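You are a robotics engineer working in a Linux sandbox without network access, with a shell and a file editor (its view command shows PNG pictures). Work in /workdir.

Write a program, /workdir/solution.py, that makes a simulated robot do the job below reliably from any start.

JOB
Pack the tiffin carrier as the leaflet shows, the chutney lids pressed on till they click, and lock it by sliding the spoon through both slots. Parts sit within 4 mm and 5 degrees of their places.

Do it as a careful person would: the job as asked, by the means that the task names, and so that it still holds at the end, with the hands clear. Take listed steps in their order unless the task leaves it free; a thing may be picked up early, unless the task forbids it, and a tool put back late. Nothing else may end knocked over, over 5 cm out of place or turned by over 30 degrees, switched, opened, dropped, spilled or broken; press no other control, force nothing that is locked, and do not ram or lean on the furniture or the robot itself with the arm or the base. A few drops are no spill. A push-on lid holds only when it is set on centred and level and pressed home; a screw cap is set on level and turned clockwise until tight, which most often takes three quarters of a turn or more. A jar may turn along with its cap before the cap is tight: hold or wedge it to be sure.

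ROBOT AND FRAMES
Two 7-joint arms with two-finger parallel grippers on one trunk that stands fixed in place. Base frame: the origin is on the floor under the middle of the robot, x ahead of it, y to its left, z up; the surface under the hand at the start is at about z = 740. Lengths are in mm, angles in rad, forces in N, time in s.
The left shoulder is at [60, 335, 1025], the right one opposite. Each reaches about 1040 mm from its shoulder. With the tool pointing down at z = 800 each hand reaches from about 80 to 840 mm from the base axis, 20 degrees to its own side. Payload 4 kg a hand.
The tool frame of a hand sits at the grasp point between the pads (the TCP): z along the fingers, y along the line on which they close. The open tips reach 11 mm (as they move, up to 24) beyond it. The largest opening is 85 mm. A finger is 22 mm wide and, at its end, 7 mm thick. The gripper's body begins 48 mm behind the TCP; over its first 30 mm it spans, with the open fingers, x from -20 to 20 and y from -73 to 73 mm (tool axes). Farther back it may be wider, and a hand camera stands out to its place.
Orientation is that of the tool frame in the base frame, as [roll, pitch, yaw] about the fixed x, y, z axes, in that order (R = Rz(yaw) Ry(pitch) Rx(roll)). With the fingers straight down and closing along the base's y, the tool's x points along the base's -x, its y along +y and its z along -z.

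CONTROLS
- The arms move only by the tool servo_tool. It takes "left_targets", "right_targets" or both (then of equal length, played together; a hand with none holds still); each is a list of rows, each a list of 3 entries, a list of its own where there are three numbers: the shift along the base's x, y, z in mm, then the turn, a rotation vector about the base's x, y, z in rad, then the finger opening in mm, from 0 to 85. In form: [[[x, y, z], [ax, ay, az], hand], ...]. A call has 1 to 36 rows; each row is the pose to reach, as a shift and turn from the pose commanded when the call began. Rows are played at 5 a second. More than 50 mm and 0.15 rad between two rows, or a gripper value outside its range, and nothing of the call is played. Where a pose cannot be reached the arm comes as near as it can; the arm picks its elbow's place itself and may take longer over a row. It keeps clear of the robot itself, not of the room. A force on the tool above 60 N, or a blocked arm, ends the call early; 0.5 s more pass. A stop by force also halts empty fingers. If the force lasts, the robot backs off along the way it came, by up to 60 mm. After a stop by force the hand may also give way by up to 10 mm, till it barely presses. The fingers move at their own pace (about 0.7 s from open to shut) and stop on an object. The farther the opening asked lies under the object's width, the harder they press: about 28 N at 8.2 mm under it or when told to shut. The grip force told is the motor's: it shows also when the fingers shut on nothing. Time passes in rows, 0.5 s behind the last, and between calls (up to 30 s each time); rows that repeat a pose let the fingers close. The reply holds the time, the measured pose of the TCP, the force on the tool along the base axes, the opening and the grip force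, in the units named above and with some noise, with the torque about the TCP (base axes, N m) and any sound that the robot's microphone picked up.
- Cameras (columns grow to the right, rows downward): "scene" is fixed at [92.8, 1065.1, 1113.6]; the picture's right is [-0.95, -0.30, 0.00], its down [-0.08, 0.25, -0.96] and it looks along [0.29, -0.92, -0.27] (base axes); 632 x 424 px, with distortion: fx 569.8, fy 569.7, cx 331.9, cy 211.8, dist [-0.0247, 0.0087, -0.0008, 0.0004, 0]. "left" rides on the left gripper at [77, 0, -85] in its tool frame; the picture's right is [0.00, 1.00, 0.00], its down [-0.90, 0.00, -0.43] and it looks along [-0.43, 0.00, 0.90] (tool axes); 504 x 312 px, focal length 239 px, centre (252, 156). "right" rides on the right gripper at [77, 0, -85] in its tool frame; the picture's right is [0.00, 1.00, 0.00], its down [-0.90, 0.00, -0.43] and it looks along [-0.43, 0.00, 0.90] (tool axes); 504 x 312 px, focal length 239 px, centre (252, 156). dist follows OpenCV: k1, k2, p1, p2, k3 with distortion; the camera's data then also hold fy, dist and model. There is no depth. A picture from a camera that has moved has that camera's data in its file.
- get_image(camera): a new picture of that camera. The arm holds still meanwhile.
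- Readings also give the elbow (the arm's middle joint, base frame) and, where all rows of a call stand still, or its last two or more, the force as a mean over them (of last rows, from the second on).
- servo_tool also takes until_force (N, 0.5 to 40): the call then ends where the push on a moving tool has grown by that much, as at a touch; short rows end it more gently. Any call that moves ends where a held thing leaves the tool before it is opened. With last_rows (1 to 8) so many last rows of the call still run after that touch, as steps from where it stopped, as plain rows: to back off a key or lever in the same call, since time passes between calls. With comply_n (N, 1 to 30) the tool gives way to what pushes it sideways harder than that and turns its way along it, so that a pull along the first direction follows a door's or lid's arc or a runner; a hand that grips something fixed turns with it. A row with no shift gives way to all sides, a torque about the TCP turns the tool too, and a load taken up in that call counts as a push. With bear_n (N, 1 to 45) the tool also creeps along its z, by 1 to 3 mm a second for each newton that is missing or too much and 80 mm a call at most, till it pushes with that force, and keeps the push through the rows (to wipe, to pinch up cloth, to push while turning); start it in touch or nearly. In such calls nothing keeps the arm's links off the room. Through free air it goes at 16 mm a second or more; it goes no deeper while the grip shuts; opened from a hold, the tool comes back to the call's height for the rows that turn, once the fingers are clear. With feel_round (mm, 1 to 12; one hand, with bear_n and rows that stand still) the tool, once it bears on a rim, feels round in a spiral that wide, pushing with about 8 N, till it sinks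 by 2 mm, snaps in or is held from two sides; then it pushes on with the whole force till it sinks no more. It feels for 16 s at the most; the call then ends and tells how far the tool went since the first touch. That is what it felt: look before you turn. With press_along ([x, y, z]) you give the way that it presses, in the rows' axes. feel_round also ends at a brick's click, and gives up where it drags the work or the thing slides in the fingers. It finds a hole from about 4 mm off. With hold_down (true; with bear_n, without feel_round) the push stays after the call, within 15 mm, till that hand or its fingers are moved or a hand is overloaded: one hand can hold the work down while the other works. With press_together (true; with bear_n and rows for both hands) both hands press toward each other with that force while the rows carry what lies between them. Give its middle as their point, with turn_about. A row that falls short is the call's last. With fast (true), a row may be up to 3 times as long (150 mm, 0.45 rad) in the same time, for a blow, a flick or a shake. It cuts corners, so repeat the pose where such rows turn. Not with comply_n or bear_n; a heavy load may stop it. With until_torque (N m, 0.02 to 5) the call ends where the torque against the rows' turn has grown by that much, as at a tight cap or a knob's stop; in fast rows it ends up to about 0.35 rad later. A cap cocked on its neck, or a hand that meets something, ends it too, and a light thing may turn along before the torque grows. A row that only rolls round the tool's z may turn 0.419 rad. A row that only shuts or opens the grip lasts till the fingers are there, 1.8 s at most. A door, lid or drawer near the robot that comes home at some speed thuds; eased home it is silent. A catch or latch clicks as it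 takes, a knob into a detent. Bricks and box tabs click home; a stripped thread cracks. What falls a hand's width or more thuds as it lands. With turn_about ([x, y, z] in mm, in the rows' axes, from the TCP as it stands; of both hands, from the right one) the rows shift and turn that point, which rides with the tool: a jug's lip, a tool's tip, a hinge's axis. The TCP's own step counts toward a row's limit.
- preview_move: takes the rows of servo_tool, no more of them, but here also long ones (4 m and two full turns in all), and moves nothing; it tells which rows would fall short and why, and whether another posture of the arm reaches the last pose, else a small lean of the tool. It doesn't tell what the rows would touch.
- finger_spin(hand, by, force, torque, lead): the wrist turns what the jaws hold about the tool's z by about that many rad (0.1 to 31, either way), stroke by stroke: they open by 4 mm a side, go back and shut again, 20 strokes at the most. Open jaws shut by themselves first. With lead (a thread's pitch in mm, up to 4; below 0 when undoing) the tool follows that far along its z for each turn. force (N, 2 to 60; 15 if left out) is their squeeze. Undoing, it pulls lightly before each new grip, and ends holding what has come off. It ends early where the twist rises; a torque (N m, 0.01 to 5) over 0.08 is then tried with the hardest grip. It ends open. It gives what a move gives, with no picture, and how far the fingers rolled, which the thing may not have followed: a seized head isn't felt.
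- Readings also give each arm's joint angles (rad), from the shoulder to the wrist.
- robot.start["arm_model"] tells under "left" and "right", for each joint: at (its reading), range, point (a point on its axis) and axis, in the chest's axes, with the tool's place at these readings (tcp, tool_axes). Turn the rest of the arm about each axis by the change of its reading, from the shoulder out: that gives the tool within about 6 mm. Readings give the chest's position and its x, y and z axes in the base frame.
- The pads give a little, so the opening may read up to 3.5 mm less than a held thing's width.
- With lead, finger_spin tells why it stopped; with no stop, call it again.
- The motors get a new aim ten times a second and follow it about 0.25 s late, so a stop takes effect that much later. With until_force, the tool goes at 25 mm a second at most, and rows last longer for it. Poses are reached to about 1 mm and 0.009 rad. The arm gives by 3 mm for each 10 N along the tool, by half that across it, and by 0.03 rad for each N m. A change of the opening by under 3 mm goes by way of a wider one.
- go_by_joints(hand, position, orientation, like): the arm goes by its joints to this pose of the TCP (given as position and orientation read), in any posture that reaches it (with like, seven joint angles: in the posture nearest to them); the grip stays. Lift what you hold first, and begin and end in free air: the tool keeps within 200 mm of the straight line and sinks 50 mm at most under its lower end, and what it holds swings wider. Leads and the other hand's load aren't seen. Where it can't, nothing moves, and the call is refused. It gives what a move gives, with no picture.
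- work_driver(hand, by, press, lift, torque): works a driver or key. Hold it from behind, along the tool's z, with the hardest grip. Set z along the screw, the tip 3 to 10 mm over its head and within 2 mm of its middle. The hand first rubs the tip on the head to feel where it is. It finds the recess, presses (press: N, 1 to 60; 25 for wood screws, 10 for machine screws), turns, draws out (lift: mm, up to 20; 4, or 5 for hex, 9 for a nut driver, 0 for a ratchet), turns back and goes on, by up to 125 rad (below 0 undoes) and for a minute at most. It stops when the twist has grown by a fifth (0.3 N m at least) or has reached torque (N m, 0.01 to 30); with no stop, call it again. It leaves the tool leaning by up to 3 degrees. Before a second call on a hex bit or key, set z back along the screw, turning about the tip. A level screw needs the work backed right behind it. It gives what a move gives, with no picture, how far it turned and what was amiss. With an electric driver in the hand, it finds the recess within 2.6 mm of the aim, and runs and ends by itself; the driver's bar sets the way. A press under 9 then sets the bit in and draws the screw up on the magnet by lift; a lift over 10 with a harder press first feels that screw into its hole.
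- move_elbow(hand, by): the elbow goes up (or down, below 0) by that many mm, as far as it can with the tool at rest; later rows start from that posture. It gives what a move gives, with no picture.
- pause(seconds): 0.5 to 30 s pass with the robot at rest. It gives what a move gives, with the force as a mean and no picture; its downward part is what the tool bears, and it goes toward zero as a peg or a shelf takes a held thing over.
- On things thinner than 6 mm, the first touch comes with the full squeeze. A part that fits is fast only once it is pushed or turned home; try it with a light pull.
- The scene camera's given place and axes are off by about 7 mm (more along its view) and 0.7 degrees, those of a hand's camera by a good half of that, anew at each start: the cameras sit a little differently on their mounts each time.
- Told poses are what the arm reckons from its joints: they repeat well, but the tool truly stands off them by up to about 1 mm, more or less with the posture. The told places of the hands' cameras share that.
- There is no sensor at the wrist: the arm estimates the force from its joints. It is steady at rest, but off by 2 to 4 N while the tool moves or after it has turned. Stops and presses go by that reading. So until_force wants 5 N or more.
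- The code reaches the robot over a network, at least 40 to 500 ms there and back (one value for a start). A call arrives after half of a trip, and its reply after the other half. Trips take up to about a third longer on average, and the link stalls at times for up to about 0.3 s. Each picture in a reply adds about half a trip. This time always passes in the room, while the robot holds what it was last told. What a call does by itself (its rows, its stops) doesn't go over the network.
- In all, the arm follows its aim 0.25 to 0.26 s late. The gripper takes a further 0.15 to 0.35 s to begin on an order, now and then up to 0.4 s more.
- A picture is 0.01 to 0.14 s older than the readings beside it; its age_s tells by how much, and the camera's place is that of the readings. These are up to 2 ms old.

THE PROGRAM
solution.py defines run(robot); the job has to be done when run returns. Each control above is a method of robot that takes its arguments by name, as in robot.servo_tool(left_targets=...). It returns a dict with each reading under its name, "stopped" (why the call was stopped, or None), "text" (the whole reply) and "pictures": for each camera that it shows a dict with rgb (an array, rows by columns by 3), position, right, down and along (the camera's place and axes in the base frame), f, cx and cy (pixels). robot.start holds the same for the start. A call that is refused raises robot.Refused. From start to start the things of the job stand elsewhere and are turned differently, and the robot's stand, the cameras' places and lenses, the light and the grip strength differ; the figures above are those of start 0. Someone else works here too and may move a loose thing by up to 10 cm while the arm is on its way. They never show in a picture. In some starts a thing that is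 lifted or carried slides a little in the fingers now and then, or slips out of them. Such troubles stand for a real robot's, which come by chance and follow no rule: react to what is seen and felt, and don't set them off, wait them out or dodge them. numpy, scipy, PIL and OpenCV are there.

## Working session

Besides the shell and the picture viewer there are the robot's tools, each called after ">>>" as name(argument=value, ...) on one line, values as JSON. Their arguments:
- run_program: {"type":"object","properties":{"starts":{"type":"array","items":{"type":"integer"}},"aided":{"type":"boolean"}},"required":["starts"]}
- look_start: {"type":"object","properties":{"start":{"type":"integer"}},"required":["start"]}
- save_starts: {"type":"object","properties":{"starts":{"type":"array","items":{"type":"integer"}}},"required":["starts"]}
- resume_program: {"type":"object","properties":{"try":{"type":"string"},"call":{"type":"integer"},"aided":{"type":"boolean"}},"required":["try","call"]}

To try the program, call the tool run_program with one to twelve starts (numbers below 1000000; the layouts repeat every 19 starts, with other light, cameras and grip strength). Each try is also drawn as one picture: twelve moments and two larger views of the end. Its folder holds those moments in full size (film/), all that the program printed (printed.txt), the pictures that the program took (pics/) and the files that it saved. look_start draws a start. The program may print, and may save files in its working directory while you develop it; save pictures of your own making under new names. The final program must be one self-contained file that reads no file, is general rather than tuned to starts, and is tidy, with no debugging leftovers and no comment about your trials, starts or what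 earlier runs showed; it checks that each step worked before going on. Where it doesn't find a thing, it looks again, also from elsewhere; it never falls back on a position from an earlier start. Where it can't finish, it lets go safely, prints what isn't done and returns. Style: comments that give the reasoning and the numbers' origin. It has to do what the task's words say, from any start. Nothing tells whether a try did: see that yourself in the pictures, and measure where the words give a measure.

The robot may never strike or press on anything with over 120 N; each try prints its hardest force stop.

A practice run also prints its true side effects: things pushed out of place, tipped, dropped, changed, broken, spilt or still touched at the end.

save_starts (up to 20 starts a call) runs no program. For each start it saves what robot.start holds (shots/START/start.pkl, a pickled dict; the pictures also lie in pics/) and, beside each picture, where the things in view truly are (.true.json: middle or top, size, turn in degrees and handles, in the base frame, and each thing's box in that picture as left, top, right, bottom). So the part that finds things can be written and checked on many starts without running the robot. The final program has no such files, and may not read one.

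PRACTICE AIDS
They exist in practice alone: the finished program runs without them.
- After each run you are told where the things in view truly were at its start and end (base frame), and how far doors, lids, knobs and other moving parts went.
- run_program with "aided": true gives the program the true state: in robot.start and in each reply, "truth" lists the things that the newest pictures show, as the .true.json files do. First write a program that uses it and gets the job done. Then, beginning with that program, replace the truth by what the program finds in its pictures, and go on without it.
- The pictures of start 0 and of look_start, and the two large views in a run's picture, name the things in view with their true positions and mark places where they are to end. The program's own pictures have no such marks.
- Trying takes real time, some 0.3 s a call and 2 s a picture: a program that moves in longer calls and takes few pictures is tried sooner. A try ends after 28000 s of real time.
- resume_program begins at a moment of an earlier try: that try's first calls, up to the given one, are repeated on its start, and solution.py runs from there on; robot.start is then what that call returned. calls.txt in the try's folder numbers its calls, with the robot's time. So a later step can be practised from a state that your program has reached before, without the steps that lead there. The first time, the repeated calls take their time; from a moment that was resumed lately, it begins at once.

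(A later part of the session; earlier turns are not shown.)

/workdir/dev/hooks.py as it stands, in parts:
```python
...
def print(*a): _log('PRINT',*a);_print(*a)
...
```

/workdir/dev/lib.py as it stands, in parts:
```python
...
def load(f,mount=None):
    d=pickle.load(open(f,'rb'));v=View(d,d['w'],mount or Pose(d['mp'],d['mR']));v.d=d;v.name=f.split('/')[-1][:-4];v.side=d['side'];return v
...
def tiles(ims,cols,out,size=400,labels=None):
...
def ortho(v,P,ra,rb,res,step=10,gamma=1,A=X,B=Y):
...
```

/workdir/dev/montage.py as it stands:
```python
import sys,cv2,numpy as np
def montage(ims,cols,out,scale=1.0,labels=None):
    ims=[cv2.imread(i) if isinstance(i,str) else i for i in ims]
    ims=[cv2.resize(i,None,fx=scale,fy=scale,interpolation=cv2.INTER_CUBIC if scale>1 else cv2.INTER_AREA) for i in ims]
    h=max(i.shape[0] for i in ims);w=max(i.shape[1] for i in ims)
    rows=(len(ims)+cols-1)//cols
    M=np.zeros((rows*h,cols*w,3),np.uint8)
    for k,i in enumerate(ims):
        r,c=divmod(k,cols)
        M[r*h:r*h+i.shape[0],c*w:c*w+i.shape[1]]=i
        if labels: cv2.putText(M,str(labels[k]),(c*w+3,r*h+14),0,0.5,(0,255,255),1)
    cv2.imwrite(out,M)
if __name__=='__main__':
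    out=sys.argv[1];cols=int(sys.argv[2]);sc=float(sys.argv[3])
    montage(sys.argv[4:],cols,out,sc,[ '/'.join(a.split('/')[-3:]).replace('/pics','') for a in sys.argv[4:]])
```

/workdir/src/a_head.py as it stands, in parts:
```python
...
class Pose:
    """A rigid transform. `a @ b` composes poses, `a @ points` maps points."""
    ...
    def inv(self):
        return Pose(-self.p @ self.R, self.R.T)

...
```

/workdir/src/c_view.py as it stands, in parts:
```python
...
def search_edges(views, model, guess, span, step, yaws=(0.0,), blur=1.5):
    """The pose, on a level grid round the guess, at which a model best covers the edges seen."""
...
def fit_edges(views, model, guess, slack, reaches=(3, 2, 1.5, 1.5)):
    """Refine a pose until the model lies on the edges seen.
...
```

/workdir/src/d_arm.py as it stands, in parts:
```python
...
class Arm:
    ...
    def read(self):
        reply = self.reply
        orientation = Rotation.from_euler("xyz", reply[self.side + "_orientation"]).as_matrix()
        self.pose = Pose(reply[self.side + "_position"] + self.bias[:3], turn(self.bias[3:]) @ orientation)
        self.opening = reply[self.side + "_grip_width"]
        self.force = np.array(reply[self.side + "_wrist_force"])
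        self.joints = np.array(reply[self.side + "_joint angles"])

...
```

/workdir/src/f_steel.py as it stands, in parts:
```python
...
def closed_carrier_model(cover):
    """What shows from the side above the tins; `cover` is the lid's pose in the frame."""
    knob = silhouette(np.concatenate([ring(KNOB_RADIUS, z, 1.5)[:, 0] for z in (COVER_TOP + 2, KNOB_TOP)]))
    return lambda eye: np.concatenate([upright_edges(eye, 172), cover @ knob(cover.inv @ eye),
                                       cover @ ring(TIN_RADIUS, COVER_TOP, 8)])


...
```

View /workdir/tmp/a.png

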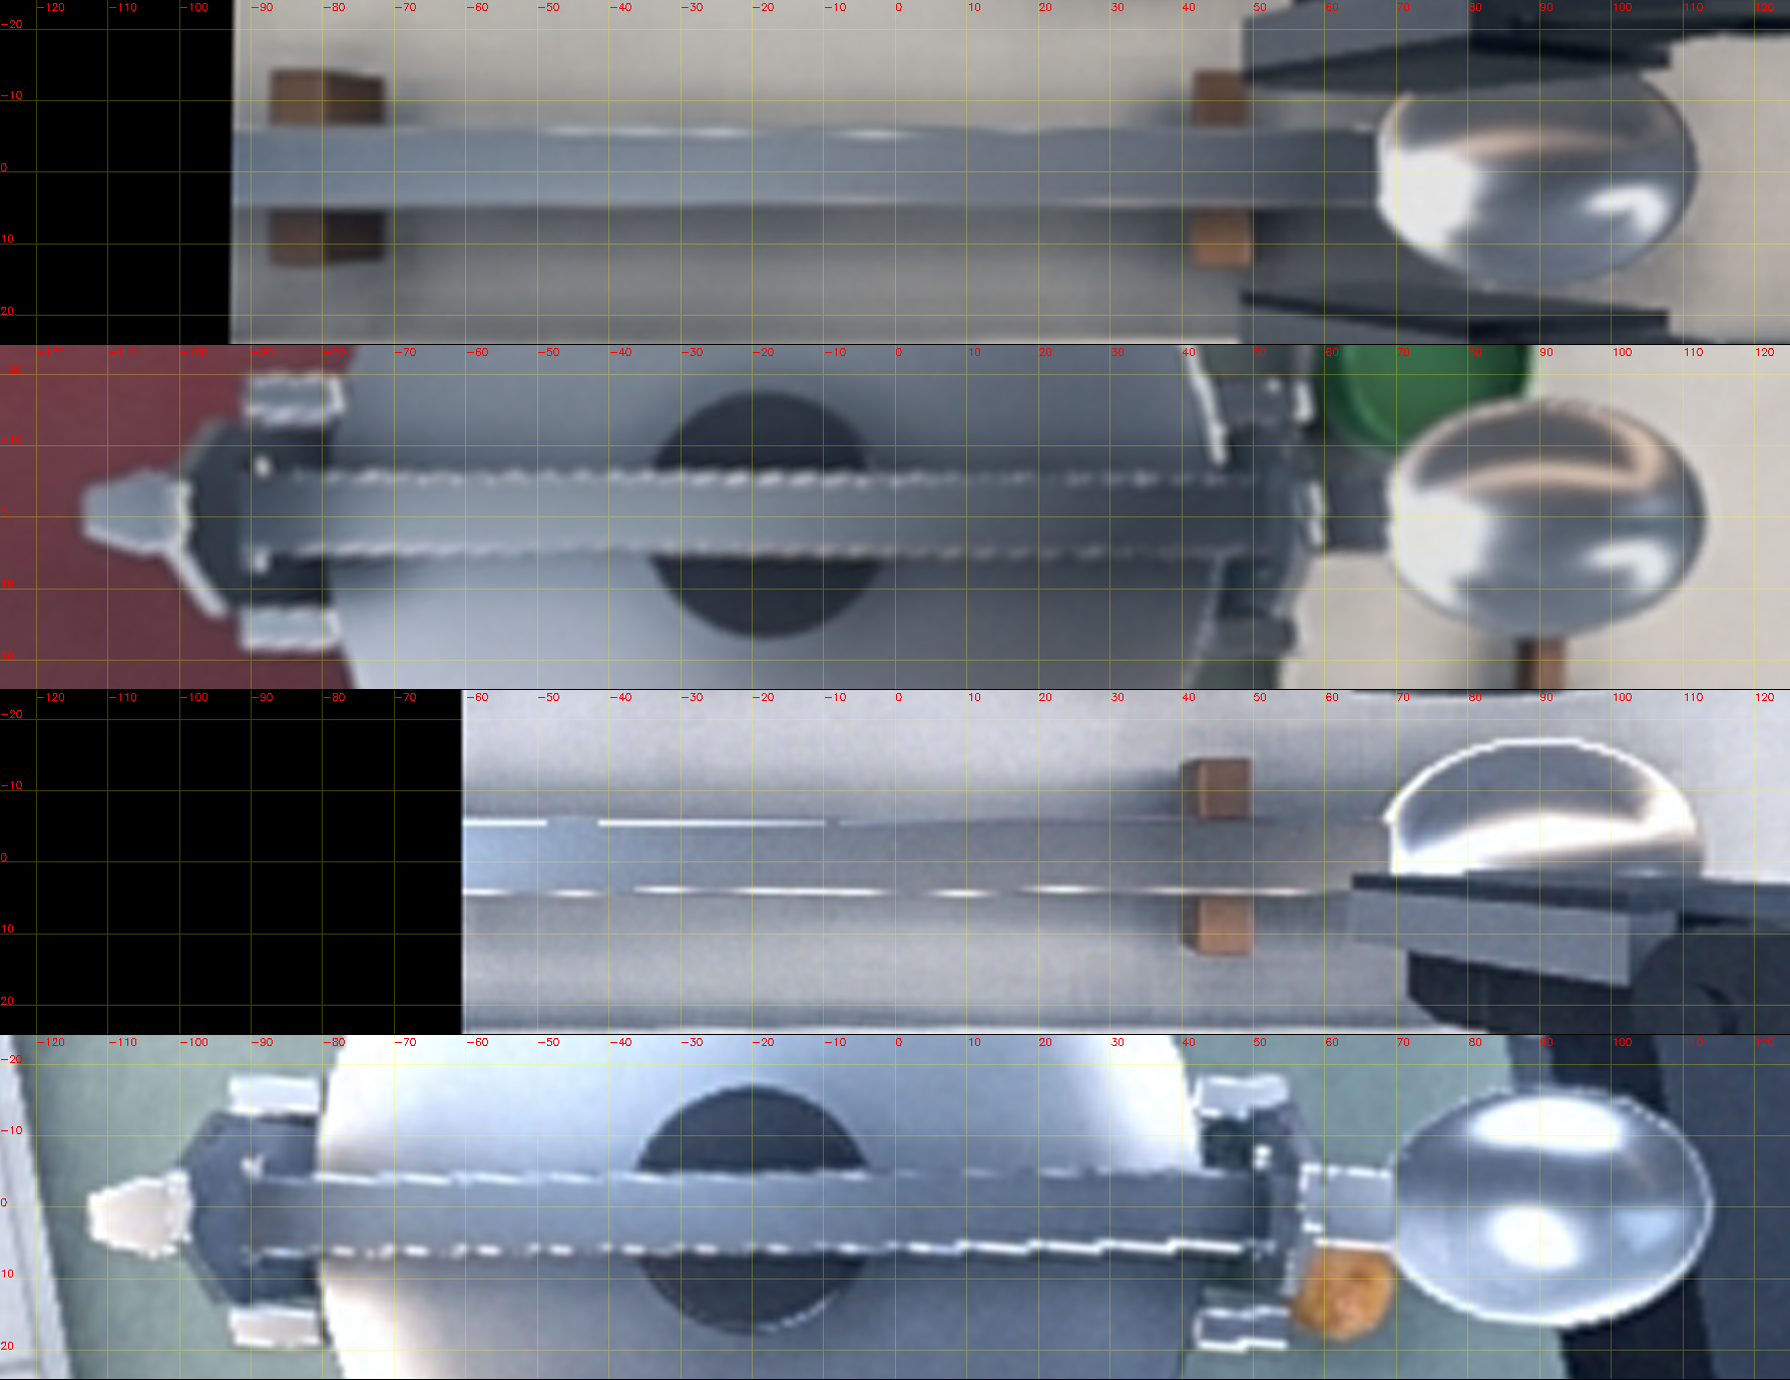

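```bash
cd /workdir && cat > dev/t23.py <<'E'
exec(open('/workdir/dev/lib.py').read())
ims=[];lab=[]
for s,ks in ((1,(0,1,3)),(5,(0,1,5)),(0,(0,3)),(10,(0,3))):
  for k in ks:
    f=sorted(glob.glob(f'runs/011_start{s}/*watch*'))[k]
    v=load(f);st=v.d['state'];F=Pose(*st['poses'][0]);C=Pose(*st['poses'][4])
    m=closed_carrier_model(F.inv@C)
    g=search_edges([v],m,F,10,1.0)[0];G=fit_edges([v],m,g,[3,3,3,.002,.002,.002])
    t=[t for t in v.d['truth'] if 'spoon' in t['name']][0]
    ims.append(ortho(v,G,(55,290) if k<3 else (-90,145),(-212,-166),.25,10,A=X,B=-Z));lab.append(f"       {s} {k} z{t['centre'][2]-740+2.5} tilt {t['tilt']}")
tiles(ims,2,'tmp/a.png',(941,185),lab)
E
python dev/t23.py; for s in 0 16 10; do echo == $s; grep -E "WATCH|PLAN spoon" runs/011_start$s/log.txt | cut -c1-250; done
```

```text
== 0
366s c213 PLAN spoon right direct 26.3 [  0 -15   0] goal [178.7  84.9 930. ] 0.0s real 570
411s c239 WATCH moved -2.2 seen [ -2.2   0.  190.4] tip [ 98.5  -0.5 192. ] dip -0.35 held [60.9 -0.1 19.5] -15.51 ([383.0, 121.0, 845.0], 10.0, 0) ([175.0, 86.0, 930.0], -171.0, 0)
417s c245 WATCH moved -2.1 seen [ -4.4  -2.6 191.9] tip [ 79.    0.4 188.3] dip -0.29 held [60.9 -0.  20.2] -15.45 ([383.0, 121.0, 845.0], 10.0, 0) ([194.0, 89.0, 927.0], -171.0, 0)
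422s c250 WATCH moved 0.0 seen [ -4.4  -3.  192.7] tip [ 66.2   1.1 188.5] dip -0.22 held [61.  -0.  20.7] -15.55 ([383.0, 121.0, 845.0], 10.0, 0) ([207.0, 91.0, 927.0], -171.0, 0)
431s c254 WATCH moved 0.0 seen [ -4.4  -4.  192.8] tip [-64.4  -0.3 191.5] dip 0.47 held [61.3 -0.  20.9] -15.2 ([383.0, 121.0, 845.0], 10.0, 0) ([335.0, 113.0, 929.0], -170.0, 1)
436s c259 WATCH moved 0.0 seen [ -4.3  -4.3 193. ] tip [-78.7   0.2 190. ] dip -0.16 held [62.2 -0.  20.7] -15.38 ([383.0, 121.0, 845.0], 10.0, 0) ([348.0, 115.0, 928.0], -170.0, 0)
== 16
654s c305 PLAN spoon right direct 14.7 [  0 -20   0] goal [ 311.1 -137.8  930. ] 0.0s real 907
702s c329 WATCH moved 2.3 seen [  2.3   0.5 190.3] tip [ 98.7   0.3 181.6] dip -3.2 held [64.5 -0.1 19. ] -23.12 ([357.0, 70.0, 845.0], 78.0, 0) ([310.0, -137.0, 926.0], -103.0, 3)
709s c335 WATCH moved 0.4 seen [  2.7   0.2 190.1] tip [ 79.3   0.2 192.2] dip 1.55 held [63.9 -0.1 21.4] -21.53 ([357.0, 70.0, 845.0], 78.0, 0) ([314.0, -118.0, 928.0], -103.0, 1)
803s c382 PLAN spoon right direct 15.4 [  0 -20   0] goal [ 307.3 -135.1  930. ] 0.0s real 1085
853s c407 WATCH moved 2.1 seen [  2.1   0.8 190.6] tip [ 97.5  -0.6 190.8] dip 0.51 held [63.1 -0.4 22.7] -19.48 ([357.0, 70.0, 845.0], 78.0, 0) ([313.0, -136.0, 930.0], -102.0, 0)
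861s c413 WATCH moved 0.1 seen [  2.2   0.6 190.5] tip [ 79.2  -0.1 193.2] dip 1.38 held [62.5 -0.1 23.5] -18.61 ([357.0, 70.0, 845.0], 78.0, 0) ([317.0, -118.0, 931.0], -102.0, 0)
868s c418 WATCH moved 0.3 seen [  2.4  -0.3 189.9] tip [ 66.1   0.6 187.4] dip -1.85 held [62.5 -0.1 20.1] -20.24 ([357.0, 70.0, 845.0], 78.0, 0) ([320.0, -105.0, 930.0], -102.0, 2)
878s c422 WATCH moved -0.2 seen [  2.3   0.6 190.6] tip [-64.3   0.  192.3] dip 0.25 held [62.7 -0.1 18.4] -19.74 ([357.0, 70.0, 845.0], 78.0, 0) ([347.0, 22.0, 928.0], -102.0, 0)
884s c427 WATCH moved -0.0 seen [  2.2   0.8 190.7] tip [-77.6   0.4 186.9] dip -0.69 held [62.7 -0.1 19.8] -20.28 ([357.0, 70.0, 845.0], 78.0, 0) ([350.0, 35.0, 926.0], -102.0, 1)
== 10
399s c209 PLAN spoon right direct 7.9 [  0 -30   0] goal [565.4  22.7 930. ] 0.0s real 574
447s c234 WATCH moved 2.3 seen [  2.3  -0.3 189.3] tip [ 97.9   0.2 195.1] dip 1.0 held [65.1  0.1 17.2] -28.95 ([491.0, 220.0, 845.0], 111.0, 0) ([566.0, 21.0, 930.0], -69.0, 0)
454s c240 WATCH moved 0.5 seen [  2.8  -0.8 188.8] tip [ 78.9  -0.7 190.6] dip -0.06 held [65.5 -0.1 16.1] -29.26 ([491.0, 220.0, 845.0], 111.0, 0) ([558.0, 38.0, 927.0], -69.0, 1)
460s c245 WATCH moved -1.2 seen [  1.6  -1.4 189.1] tip [ 68.5   0.6 188.2] dip -0.42 held [65.5 -0.1 16.6] -29.55 ([491.0, 221.0, 846.0], 111.0, 1) ([555.0, 48.0, 926.0], -69.0, 1)
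465s c249 WATCH moved 2.4 seen [  4.  -2. 188.] tip [ 76.4  -0.7 190.4] dip -0.03 held [65.7 -0.1 15.9] -29.68 ([491.0, 220.0, 845.0], 111.0, 0) ([558.0, 41.0, 927.0], -69.0, 0)
471s c254 WATCH moved 0.2 seen [  4.2  -2.2 187.9] tip [ 66.1  -0.1 193.2] dip 0.31 held [65.1 -0.1 15.8] -29.34 ([491.0, 220.0, 845.0], 111.0, 0) ([554.0, 51.0, 928.0], -69.0, 0)
481s c258 WATCH moved 0.0 seen [  4.2  -2.2 188.1] tip [-63.5   0.6 189.5] dip -0.7 held [65.6 -0.1 14.2] -30.24 ([491.0, 220.0, 845.0], 111.0, 0) ([509.0, 172.0, 926.0], -69.0, 1)
489s c264 WATCH moved -0.6 seen [  3.7  -2.1 188.1] tip [-77.    1.3 189.9] dip 0.46 held [65.  -0.1 15.6] -30.0 ([491.0, 220.0, 845.0], 111.0, 0) ([504.0, 185.0, 926.0], -69.0, 0)
```

View /workdir/tmp/a.png

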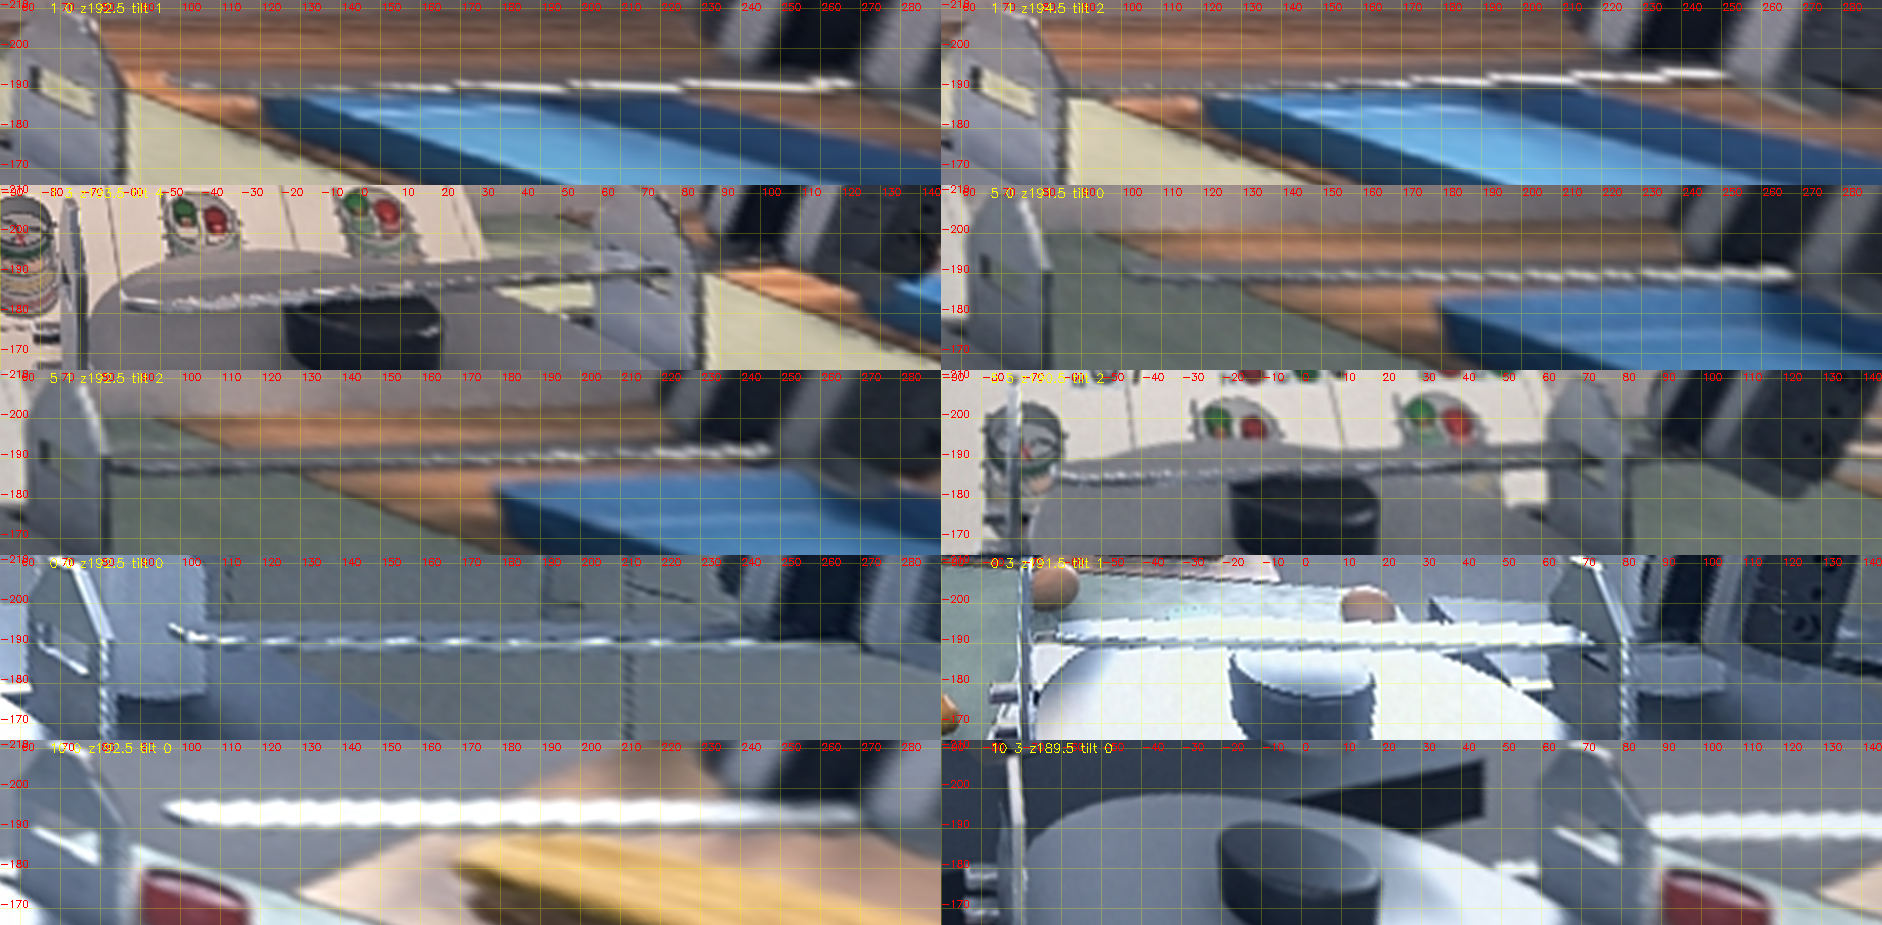

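```bash
cd /workdir && grep -B4 -A3 "left the tool" runs/011_start16/log.txt | cut -c1-200; echo; grep -l "left the tool" runs/*/log.txt; echo; grep -B7 -A2 "PRINT.*fell short" runs/011_start9/log.txt | cut -c1-200 | head -30; echo; grep -B6 -A1 "PRINT.*fell short" runs/011_start8/log.txt | cut -c1-200; tail -5 runs/011_start3/calls.txt | cut -c1-200; cat runs/011_start3/printed.txt
```

```text
160s c60   feel_to left 0.4 [ 0.1 -0.2 -0.3] z 795.5 F [ 1.4 -0.7 -0.6]
161s c61   grip -6.0 -> 3.9 39.5 F [ 1.2 -0.1 -0.6]
165s c64 look v016_l_check_load__look [541.2 268.  845.9] [-90   0   0] w 3.9 q3 0.1
165s c64   held red tin 0.34 moved [ 0.1 -0.7 -2.3] err [ 0.2 -2.7 -2.7] yaw -0.0 ttilt 0 dip 0.3
168s c65 STOP stopped in row 10 (left hand): the held thing left the tool; the commanded pose is now the measured one
168s c65 PRINT the red tin slipped out of the fingers
172s c67   grip 4.0 -> 3.9 0.1 F [ 1.  -0.2 -1. ]
184s c74 look v017_l_overview__look [ 442.6  130.2 1070.3] [180 -25   0] w 85.3 q3 -0.3

runs/008_start0/log.txt
runs/008_start24/log.txt
runs/008_start29/log.txt
runs/010_start3/log.txt
runs/010_start6/log.txt
runs/011_start16/log.txt
runs/011_start3/log.txt
runs/011_start6/log.txt

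151s c60   feel_to left 0.5 [-0.1  0.3 -0.4] z 770.2 F [-0.2  0.6 -0.1]
153s c61   grip 20.7 -> 20.3 0.0 F [0.  0.6 0.1]
153s c61 DROP 7 0 the fingers did not close on the pakoda
154s c62   grip 50.0 -> 50.3 0.1 F [ 0.4 -0.3  0.5]
157s c65 look v016_l__drops__look [ 439.4 -253.3  820.2] [-13   0   0] w 50.3 q3 -0.4
160s c67 DROP 10 0 the left hand did not get there: it fell short
161s c68   grip 50.0 -> 50.3 0.1 F [ 0.7 -0.4 -0.4]
163s c69 PRINT the left hand did not get there: it fell short
165s c71   grip 54.3 -> 54.2 0.0 F [ 0.2 -0.9 -0.4]
166s c72 PRINT the left hand did not get there: it fell short
169s c74   grip 58.2 -> 58.5 0.1 F [-0.1 -1.9 -0.2]
170s c75 PRINT the left hand did not get there: it fell short
173s c77   grip 62.5 -> 62.4 0.1 F [1.  0.7 0.6]
174s c78 PRINT the left hand did not get there: it fell short
176s c80   grip 66.4 -> 66.3 0.0 F [-0.2 -1.  -1.3]
178s c81 PRINT the left hand did not get there: it fell short
178s c81 Traceback (most recent call last):
  File "solution.py", line 1913, in run

908s c507   sight spoon 0.25 [507.    9.9 927.7] yaw -89.7 tilt 0.0 moved [ 1.5 -6.5  0. ] [0.  0.  0.1] err [  2.  -35.1   2.7] yaw 0.3 ttilt 0 dip 0.0
913s c510   grip 46.0 -> 46.4 0.1 F [ 2.2  0.9 -0.2]
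916s c511   feel_to left 0.2 [0.1 0.1 0.2] z 941.2 F [-0.5 -0.8  0.8]
918s c512   grip 27.0 -> 27.2 0.0 F [-0.6 -1.2  0.8]
920s c513   feel_to left 4.6 [ 1.2 -4.1  1.8] z 943.1 F [-0.9 -5.9  2.6]
922s c514   grip 46.0 -> 46.0 0.0 F [ 0.1  1.  -1.4]
924s c515 PRINT the right hand did not get there: it fell short
924s c515 Traceback (most recent call last):
522 883.6 s servo_tool
523 884.6 s pause
524 884.7 s get_image
525 886.0 s servo_tool
526 890.5 s servo_tool
the left hand did not get there: it fell short
sim 890.5 real 1141 pics 93
```

```bash
cd /workdir && sed -n '/c94 INSP/,/c119 STOP/p' runs/011_start8/log.txt | cut -c1-200; python - <<'E'
import pickle,glob
for f in sorted(glob.glob('/workdir/runs/011_start3/v*.pkl')):
    d=pickle.load(open(f,'rb'))
    for t in d['truth'] or []:
        if set(t)-{'name','centre','size','yaw','tilt','foot_top_z'} or ('pakoda' in t['name'] and t['size']!=[34,30,24]): print(f,d['t'],t)
E
```

```text
210s c94 INSPECTED yellow tin err [ 0.   1.8 -0.1] yaw 0.0 ttilt 0 dip -0.0
210s c94 PLAN yellow tin left direct 0.0 [180   0   0] goal [506.1  53.4 798. ] 0.0s real 353
215s c96   grip 21.0 -> 21.2 0.0 F [ 0.1  0.3 -1.3]
218s c99 look v023_l_take__look [357.6 442.2 846.8] [90  0  0] w 21.2 q3 -0.2
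218s c99   sight yellow tin 0.42 [422.1 442.  744. ] yaw -89.7 tilt 0.0 moved [-1.9  0.2  0. ] [ 0.  -0.   0.2] err [-1.9  2.1 -0. ] yaw 0.3 ttilt 0 dip -0.0
222s c100   feel_to left 0.9 [-0.3 -0.4 -0.8] z 795.3 F [ 0.5  0.6 -0.3]
223s c101   grip -6.0 -> 4.0 34.8 F [ 0.6  0.8 -0.5]
226s c104 look v024_l_check_load__look [356.  441.3 845.8] [90  0  0] w 4.0 q3 -0.2
226s c104   held yellow tin 0.26 moved [ 0.1  0.4 -2.9] err [ 0.6  2.5 -2.9] yaw -0.5 ttilt 1 dip -0.4
233s c108 look v025_l_check_load__look [ 559.2   91.9 1031.9] [90  0  0] w 4.0 q3 -0.3
233s c108   held yellow tin 0.27 moved [-0.3  0.1  0. ] err [ 0.5  2.9 -2.9] yaw -0.1 ttilt 1 dip -0.6
233s c108   sight red tin 0.43 [507.1  53.7 744.2] yaw -89.7 tilt 0.0 moved [ 1.   0.3 -1.8] [ 0. -0.  0.] err [ 0.1  1.7 -1.8] yaw 0.3 ttilt 0 dip -0.0
233s c108   frame err [0.1 1.1 0. ] yaw -0.4 ttilt 0 dip 0.0
238s c111 look v026_l_check_load__look [ 437.9   52.9 1033.1] [90  0 -2] w 4.0 q3 -0.4
238s c111   held yellow tin 0.27 moved [0.  0.2 0. ] err [-0.2  2.9 -2.7] yaw -0.6 ttilt 1 dip 0.2
243s c114   feel_to left 1.8 [ 0.2 -0.5  1.7] z 992.9 F [ 0.2 -0.8  2.4]
244s c116 look v027_l_check_load__look [438.4  51.3 992.6] [90  0 -1] w 4.0 q3 -0.4
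244s c116   held yellow tin 0.25 moved [ 0.3 -1.2  1.1] err [ 0.4  1.8 -2.2] yaw 0.4 ttilt 3 dip -1.8
247s c117 STOP stopped in row 7 (left hand): the force on the tool changed by as much as was asked; the commanded pose now lies on the row's line, as far along as the tool got
249s c118 STOP stopped in row 5 (left hand): the force on the tool changed by as much as was asked; the commanded pose now lies on the row's line, as far along as the tool got
250s c119 STOP stopped in row 4 (left hand): the force on the tool changed by as much as was asked; the commanded pose now lies on the row's line, as far along as the tool got
```

```bash
cd /workdir && for f in runs/008_start{0,24,29} runs/010_start{3,6} runs/011_start16; do echo == $f; grep -B4 "left the tool" $f/log.txt | grep -E "look|grip|STOP|held" | cut -c1-130; done; ls runs | tr '\n' ' '; grep -h "held .* moved" runs/0{08,09,10,11}*/log.txt | awk '{print}' | wc -l;  grep -E "held .* moved \[[^]]* -([4-9]|[12][0-9])\.[0-9 ]?\]" runs/0{10,11}*/log.txt | cut -c1-150
```

```text
== runs/008_start0
494s c257 look v046_l_take__look [252.7  71.5 819.4] [ 92  21 -10] w 47.2 q [ 0.6  0.8 -0.9  2.   0.9  1.2 -0.5]
498s c259   grip 24.0 -> 25.6 3.2 F [-0.4  0.3 -0.6]
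500s c260 STOP stopped in row 7 (left hand): the held thing left the tool; the commanded pose is now the measured one
<run_path>.Trouble: the left hand did not get there: stopped in row 7 (left hand): the held thing left the tool; the commanded pos
== runs/008_start24
427s c213 look v039_l_take__look [415.6 -42.6 828.3] [-138   -7   11] w 47.1 q [ 1.   0.6  0.2  1.8  0.   0.5 -1.6]
432s c215   grip 24.0 -> 26.4 2.9 F [-2.2 -0.3  1.7]
433s c216 STOP stopped in row 4 (left hand): the held thing left the tool; the commanded pose is now the measured one
<run_path>.Trouble: the left hand did not get there: stopped in row 4 (left hand): the held thing left the tool; the commanded pos
== runs/008_start29
271s c118 look v024_l_take__look [420.8  32.7 825.3] [138 -14  10] w 47.2 q [ 0.2  0.6 -0.5  2.   0.3  0.4 -0.1]
277s c120   grip 24.0 -> 27.6 10.4 F [ 0.6 -1.1  2.5]
278s c121 STOP stopped in row 3 (left hand): the held thing left the tool; the commanded pose is now the measured one
<run_path>.Trouble: the left hand did not get there: stopped in row 3 (left hand): the held thing left the tool; the commanded pos
== runs/010_start3
543s c320   grip 37.2 -> 37.4 0.1 F [-0.3  0.6  0.1]
546s c323 look v057_l_take__look [467.7  68.9 822.5] [137  28   0] w 37.4 q3 -0.4
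552s c325 STOP stopped in row 1 (left hand): the held thing left the tool; the commanded pose is now the measured one
552s c325   grip 22.3 -> 24.6 5.6 F [0.7 1.  1.1]
554s c326 STOP stopped in row 4 (left hand): the held thing left the tool; the commanded pose is now the measured one
736s c429 look v075_l_take__look [461.9  69.7 822.5] [125  28   0] w 37.8 q3 -0.4
741s c431   grip 22.3 -> 24.2 6.0 F [-2.1 -0.1  2.4]
742s c432 STOP stopped in row 4 (left hand): the held thing left the tool; the commanded pose is now the measured one
930s c536 look v093_l_take__look [456.3  72.1 822.9] [109  28   0] w 39.4 q3 -0.1
935s c538   grip 22.3 -> 25.0 7.8 F [-0.2 -1.9  2.7]
936s c539 STOP stopped in row 4 (left hand): the held thing left the tool; the commanded pose is now the measured one
1205s c691 look v120_l_check_load__look [495.6 197.7 846.7] [-148   28    0] w 25.0 q3 0.1
1205s c691   held pakoda 0.22 moved [-1. -0. -0.] err [3.3 5.7 2. ] yaw 12.6 ttilt 7
1209s c693 STOP stopped in row 8 (left hand): the held thing left the tool; the commanded pose is now the measured one
== runs/010_start6
578s c264   grip -6.0 -> 4.0 19.7 F [-0.4 -0.3  0.5]
582s c267 look v050_l_check_load__look [665.  357.8 845.1] [-93   0   0] w 4.0 q3 -0.1
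585s c268 STOP stopped in row 9 (left hand): the held thing left the tool; the commanded pose is now the measured one
== runs/011_start16
161s c61   grip -6.0 -> 3.9 39.5 F [ 1.2 -0.1 -0.6]
165s c64 look v016_l_check_load__look [541.2 268.  845.9] [-90   0   0] w 3.9 q3 0.1
165s c64   held red tin 0.34 moved [ 0.1 -0.7 -2.3] err [ 0.2 -2.7 -2.7] yaw -0.0 ttilt 0 dip 0.3
168s c65 STOP stopped in row 10 (left hand): the held thing left the tool; the commanded pose is now the measured one
002_start0 003_start0 004_start0 005_start0 006_start20 006_start21 006_start23 006_start25 007_start0 007_start21 007_start24 007_start25 007_start27 007_start29 007_start31 007_start35 008_start0 008_start24 008_start27 008_start29 009_start0 010_start0 010_start1 010_start2 010_start24 010_start27 010_start29 010_start3 010_start4 010_start6 011_start0 011_start1 011_start10 011_start16 011_start3 011_start5 011_start6 011_start8 011_start9 228
runs/011_start0/log.txt:219s c108   held yellow tin 0.25 moved [-1.   0.4 -4.1] err [ 0.4  1.3 -2. ] yaw -1.8 ttilt 1 dip 0.0
```

```bash
cd /workdir && grep -E "PRINT|INSPECTED|held|grip -6|STOP|SOUND" runs/011_start16/log.txt | cut -c1-150 | head -40; echo; grep -E "PRINT|held|SOUND|left the" runs/010_start6/log.txt | cut -c1-150 | head -24; grep -h "held" runs/010*/log.txt | python3 -c "
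import sys,re
for l in sys.stdin:
    m=re.search(r'err \[([^\]]*)\]',l)
    if m and float(m.group(1).split()[2])>5: print(l[:130].strip())
"
```

```text
148s c54 INSPECTED red tin err [ 0.6 -1.9 -0.1] yaw 0.0 ttilt 0 dip 0.0
161s c61   grip -6.0 -> 3.9 39.5 F [ 1.2 -0.1 -0.6]
165s c64   held red tin 0.34 moved [ 0.1 -0.7 -2.3] err [ 0.2 -2.7 -2.7] yaw -0.0 ttilt 0 dip 0.3
168s c65 STOP stopped in row 10 (left hand): the held thing left the tool; the commanded pose is now the measured one
168s c65 PRINT the red tin slipped out of the fingers
250s c98 INSPECTED red tin err [-0.2 -0.6 -5.9] yaw -0.1 ttilt 6 dip 0.0
271s c106   grip -6.0 -> 4.4 40.1 F [-0.5 -0.5  8. ]
274s c107 PRINT the red tin slipped out of the fingers
352s c142 INSPECTED red tin err [-0.3  0.8 -5.9] yaw -0.4 ttilt 5 dip -0.0
371s c150   grip -6.0 -> 4.4 39.8 F [-2.2  1.5  7.4]
375s c153   held red tin 0.37 moved [0.2 0.9 2.6] err [ 0.6 -2.6 -2.3] yaw 0.2 ttilt 1 dip 0.9
382s c157   held red tin 0.37 moved [-0.2 -0.8  0.1] err [ 0.4 -2.6 -1.9] yaw 0.5 ttilt 0 dip 0.0
386s c160   held red tin 0.34 moved [-0.1  0.3  0.3] err [ 0.2 -2.8 -1.5] yaw 0.2 ttilt 0 dip 0.6
393s c165   held red tin 0.35 moved [ 0.1 -0.3 -0.2] err [ 0.  -2.7 -2. ] yaw 0.5 ttilt 0 dip -0.2
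405s c167 STOP stopped in row 9 (left hand): the force on the tool changed by as much as was asked; the commanded pose now lies on the row's line, as 
406s c169   held red tin 0.33 moved [ 0.1 -0.2 -0.1] err [ 0.4 -3.5 -2.2] yaw 0.1 ttilt 0 dip 0.2
429s c182 INSPECTED yellow tin err [ 0.9 -1.8 -0.1] yaw 0.0 ttilt 0 dip 0.0
449s c190   grip -6.0 -> 3.9 39.4 F [-1.2  0.3 -0.6]
452s c193   held yellow tin 0.37 moved [-0.1  0.  -3.2] err [ 0.1 -0.9 -2.9] yaw -0.3 ttilt 0 dip -0.4
461s c198   held yellow tin 0.36 moved [ 0.4 -0.4  0.7] err [ 0.8 -1.  -2.4] yaw -0.1 ttilt 0 dip -0.6
465s c201   held yellow tin 0.34 moved [ 0.1  0.  -0. ] err [ 0.4 -1.5 -1.9] yaw 0.4 ttilt 1 dip 0.1
472s c206   held yellow tin 0.35 moved [-0. -0.  0.] err [ 0.7 -1.4 -2.3] yaw 0.5 ttilt 1 dip 0.2
482s c209   held yellow tin 0.32 moved [-0.1  0.4 -0.2] err [ 0.9 -1.4 -2.5] yaw 0.2 ttilt 1 dip -0.2
506s c224 INSPECTED green tin err [ 0.3 -2.2 -0.1] yaw 0.2 ttilt 0 dip -0.0
532s c234   grip -6.0 -> 3.9 40.2 F [-0.8 -0.9  0.6]
536s c237   held green tin 0.26 moved [ 1.1  0.5 -0.6] err [ 1.4  0.7 -0.7] yaw 0.8 ttilt 0 dip 0.7
544s c241   held green tin 0.26 moved [-0.1 -0.3 -0.6] err [ 1.3 -0.5 -1.3] yaw 0.8 ttilt 0 dip 0.5
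548s c244   held green tin 0.24 moved [0.2 0.5 0.6] err [ 0.8  0.2 -1. ] yaw 0.9 ttilt 0 dip 0.7
555s c249   held green tin 0.25 moved [-0. -0.  0.] err [ 0.7 -0.  -0.7] yaw 0.8 ttilt 1 dip -0.1
562s c252   held green tin 0.26 moved [0.3 0.2 0.4] err [ 1.2 -0.  -0.5] yaw 1.7 ttilt 0 dip 0.6
584s c265 INSPECTED tiffin lid err [0.1 0.4 0.1] yaw -0.0 ttilt 0 dip 0.0
608s c277   held tiffin lid 0.59 moved [-0.  -0.2 -0.1] err [ 1.  -1.4  0.6] yaw -0.1 ttilt 0 dip -0.4
616s c281   held tiffin lid 0.50 moved [-0.1  0.   0.1] err [-0.1 -2.   0.5] yaw 0.4 ttilt 0 dip -0.5
621s c284   held tiffin lid 0.52 moved [-0.  -0.1 -0.6] err [ 0.9 -1.9  0.1] yaw 0.2 ttilt 1 dip -0.5
628s c289   held tiffin lid 0.52 moved [ 0.  -0.1 -0.1] err [ 0.5 -1.8  0.1] yaw -0.2 ttilt 1 dip 0.1
631s c290 STOP stopped in row 11 (left hand): the force on the tool changed by as much as was asked; the commanded pose now lies on the row's line, as
633s c292   held tiffin lid 0.47 moved [-0.1 -0.3  0. ] err [ 0.7 -2.5 -0.1] yaw 0.2 ttilt 0 dip -0.6
654s c305 INSPECTED spoon err [-2.9 -4.   0.3] yaw 3.3 ttilt 0 dip 0.0
680s c317   held spoon 0.23 moved [ 0.2  0.  -0. ] err [0.1 1.3 0.5] yaw -0.6 ttilt 0 dip -0.1
687s c321   held spoon 0.21 moved [-0.3  0.1 -0. ] err [0.4 1.4 3.5] yaw -0.1 ttilt 2 dip 0.5

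181s c77 PRINT the red tin caught 179 mm above its seat
314s c141 PRINT the red tin caught 177 mm above its seat
458s c208 PRINT the red tin caught 177 mm above its seat
585s c268 STOP stopped in row 9 (left hand): the held thing left the tool; the commanded pose is now the measured one
585s c268 PRINT the red tin slipped out of the fingers
771s c354   held pakoda 0.37 moved [-0.4 -0.2 -0. ] err [1.6 1.  0.8] yaw 1.1 ttilt 1
778s c358   held pakoda 0.30 moved [ 0.  -0.1 -0. ] err [2.1 0.8 0.9] yaw 1.2 ttilt 1
887s c408   held pakoda 0.43 moved [ 1.  -0.1  0.1] err [ 0.8 -1.  -0.6] yaw 2.2 ttilt 3
894s c412   held pakoda 0.42 moved [-0.  -0.2  0.1] err [ 0.6 -1.8 -1. ] yaw 2.2 ttilt 3
963s c447 PRINT the frame is not where it was
1041s c483 PRINT no nudge
1084s c502   held pakoda 0.33 moved [-0.9 -1.  -0. ] err [ 1.9  0.5 -0.5] yaw 0.2 ttilt 1
1092s c506   held pakoda 0.31 moved [-0.5  0.  -0. ] err [ 1.1  1.3 -0.3] yaw 0.4 ttilt 1
1192s c555 PRINT no nudge
1238s c574   held pakoda 0.32 moved [0.6 0.2 0. ] err [ 1.3  0.4 -0.9] yaw -2.4 ttilt 0
1246s c578   held pakoda 0.30 moved [-0.2  0.   0. ] err [ 2.   0.8 -0.9] yaw -2.2 ttilt 0
1305s c608 PRINT no nudge
1409s c653   held pakoda 0.32 moved [ 0.6 -0.1 -0. ] err [2.  1.  0.5] yaw 0.0 ttilt 1
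1416s c657   held pakoda 0.18 moved [-0.2 -0.4  0. ] err [ 2.6  0.6 -0. ] yaw -0.5 ttilt 1
1644s c767   held pakoda 0.31 moved [-1.5  0.5 -0. ] err [ 1.3  1.4 -1.1] yaw 0.6 ttilt 3
1651s c771   held pakoda 0.27 moved [-0. -0. -0.] err [ 1.6  1.3 -1. ] yaw 1.0 ttilt 3
```

```bash
cd /workdir && grep -E "  grip|DROP|NUDGE|feel_to left [2-9]" runs/011_start3/log.txt | awk '/DROP|NUDGE/{print $1,$2,$3,$4,$5,$6,$7; next} /feel_to/{print;next} {if ($7>1) print}' | cut -c1-100 | paste - - | head -50; ls runs/011_start3/film
```

```text
144s c61   grip 20.7 -> 26.1 23.2 F [-0.5  1.1 -0.3]	160s c70 DROP 7 0 w 28.7
167s c74   feel_to left 2.6 [0.9 1.7 1.7] z 787.9 F [1.1 1.8 6.1]	171s c78 NUDGE 0 10 9.0 3.9
182s c86   grip 19.4 -> 24.2 24.8 F [0.  1.1 1.3]	198s c95 DROP 10 0 w 27.4
205s c99   feel_to left 2.0 [-0.4 -1.2  1.5] z 787.7 F [-0.7 -2.1  6.5]	209s c103 NUDGE 0 10 8.6 4.0
220s c111   grip 18.2 -> 22.2 21.7 F [0.6 0.4 1.9]	236s c120 DROP 12 0 w 26.2
252s c128 NUDGE 0 10 8.6 5.2	262s c136   grip 16.6 -> 17.9 4.1 F [0.5 0.2 3.4]
262s c136 DROP 14 0 the fingers	280s c148   grip 20.4 -> 24.2 19.7 F [0.2 0.1 0.4]
295s c157 DROP 6 21 w 28.4	303s c163 DROP 8.5 21 the pakoda
319s c175   grip 17.6 -> 21.8 22.6 F [ 0.2  0.4 -0.1]	335s c184 DROP 11 21 w 25.6
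348s c192   grip 20.4 -> 25.0 21.3 F [0.9 0.3 1.8]	363s c201 DROP 6 -21 w 28.4
375s c209   grip 19.2 -> 24.6 22.5 F [ 0.2  0.6 -1.2]	391s c218 DROP 8.5 -21 w 27.2
403s c226 NUDGE -21 10 9.4 3.5	414s c234   grip 17.6 -> 21.4 17.6 F [-2.6  0.1  4.2]
416s c235 DROP 11 -21 the pakoda	432s c247   grip 20.7 -> 25.0 18.1 F [0.8 0.7 1.4]
448s c256 DROP 7 0 w 28.7	454s c259   grip 13.0 -> 13.7 2.0 F [0.9 1.6 2.9]
459s c264 NUDGE 0 6 13.7 2.9	471s c272   grip 19.4 -> 24.2 25.5 F [1.  1.2 1. ]
473s c273 DROP 10 0 the pakoda	488s c285   grip 18.2 -> 22.6 20.4 F [-0.8 -0.5  3.1]
504s c294 DROP 12 0 w 26.2	516s c302 NUDGE 0 6 11.3 2.8
528s c310   grip 16.6 -> 16.0 5.0 F [0.  0.1 7.1]	528s c310 DROP 14 0 the fingers
606s c354   grip 20.7 -> 25.0 19.1 F [-1.3 -1.1  0.9]	621s c363 DROP 7 0 w 28.7
634s c371 NUDGE 0 10 9.4 4.6	645s c379   grip 19.4 -> 24.2 22.1 F [0.7 0.5 0. ]
661s c388 DROP 10 0 w 27.4	669s c392   feel_to left 2.2 [ 1.5 -0.4  1.6] z 787.7 F [4.2 0.2 5.4]
673s c394 DROP 10 0 the right	689s c407   grip 18.2 -> 22.2 23.5 F [-0.4  0.7  0.8]
705s c416 DROP 12 0 w 26.2	716s c424 NUDGE 0 10 9.0 2.8
727s c432   grip 16.6 -> 21.1 22.8 F [-0.6 -0.3  0.9]	743s c441 DROP 14 0 w 24.6
756s c449   grip 20.4 -> 24.6 18.8 F [-0.1  0.8  1. ]	772s c458 DROP 6 21 w 28.4
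784s c466   grip 19.2 -> 23.0 18.5 F [-1.3  1.2  2.1]	800s c475 DROP 8.5 21 w 27.2
812s c483 NUDGE 21 10 9.0 3.0	825s c491   grip 17.6 -> 21.4 22.1 F [-1.1 -0.5  0.3]
842s c500 DROP 11 21 w 25.6	854s c508   grip 20.4 -> 25.4 20.8 F [-0.9  0.1  1.7]
870s c517 DROP 6 -21 w 28.4	
00_0s.png
01_33s.png
02_70s.png
03_97s.png
04_153s.png
05_213s.png
06_275s.png
07_385s.png
08_477s.png
09_588s.png
10_805s.png
11_890s.png
```

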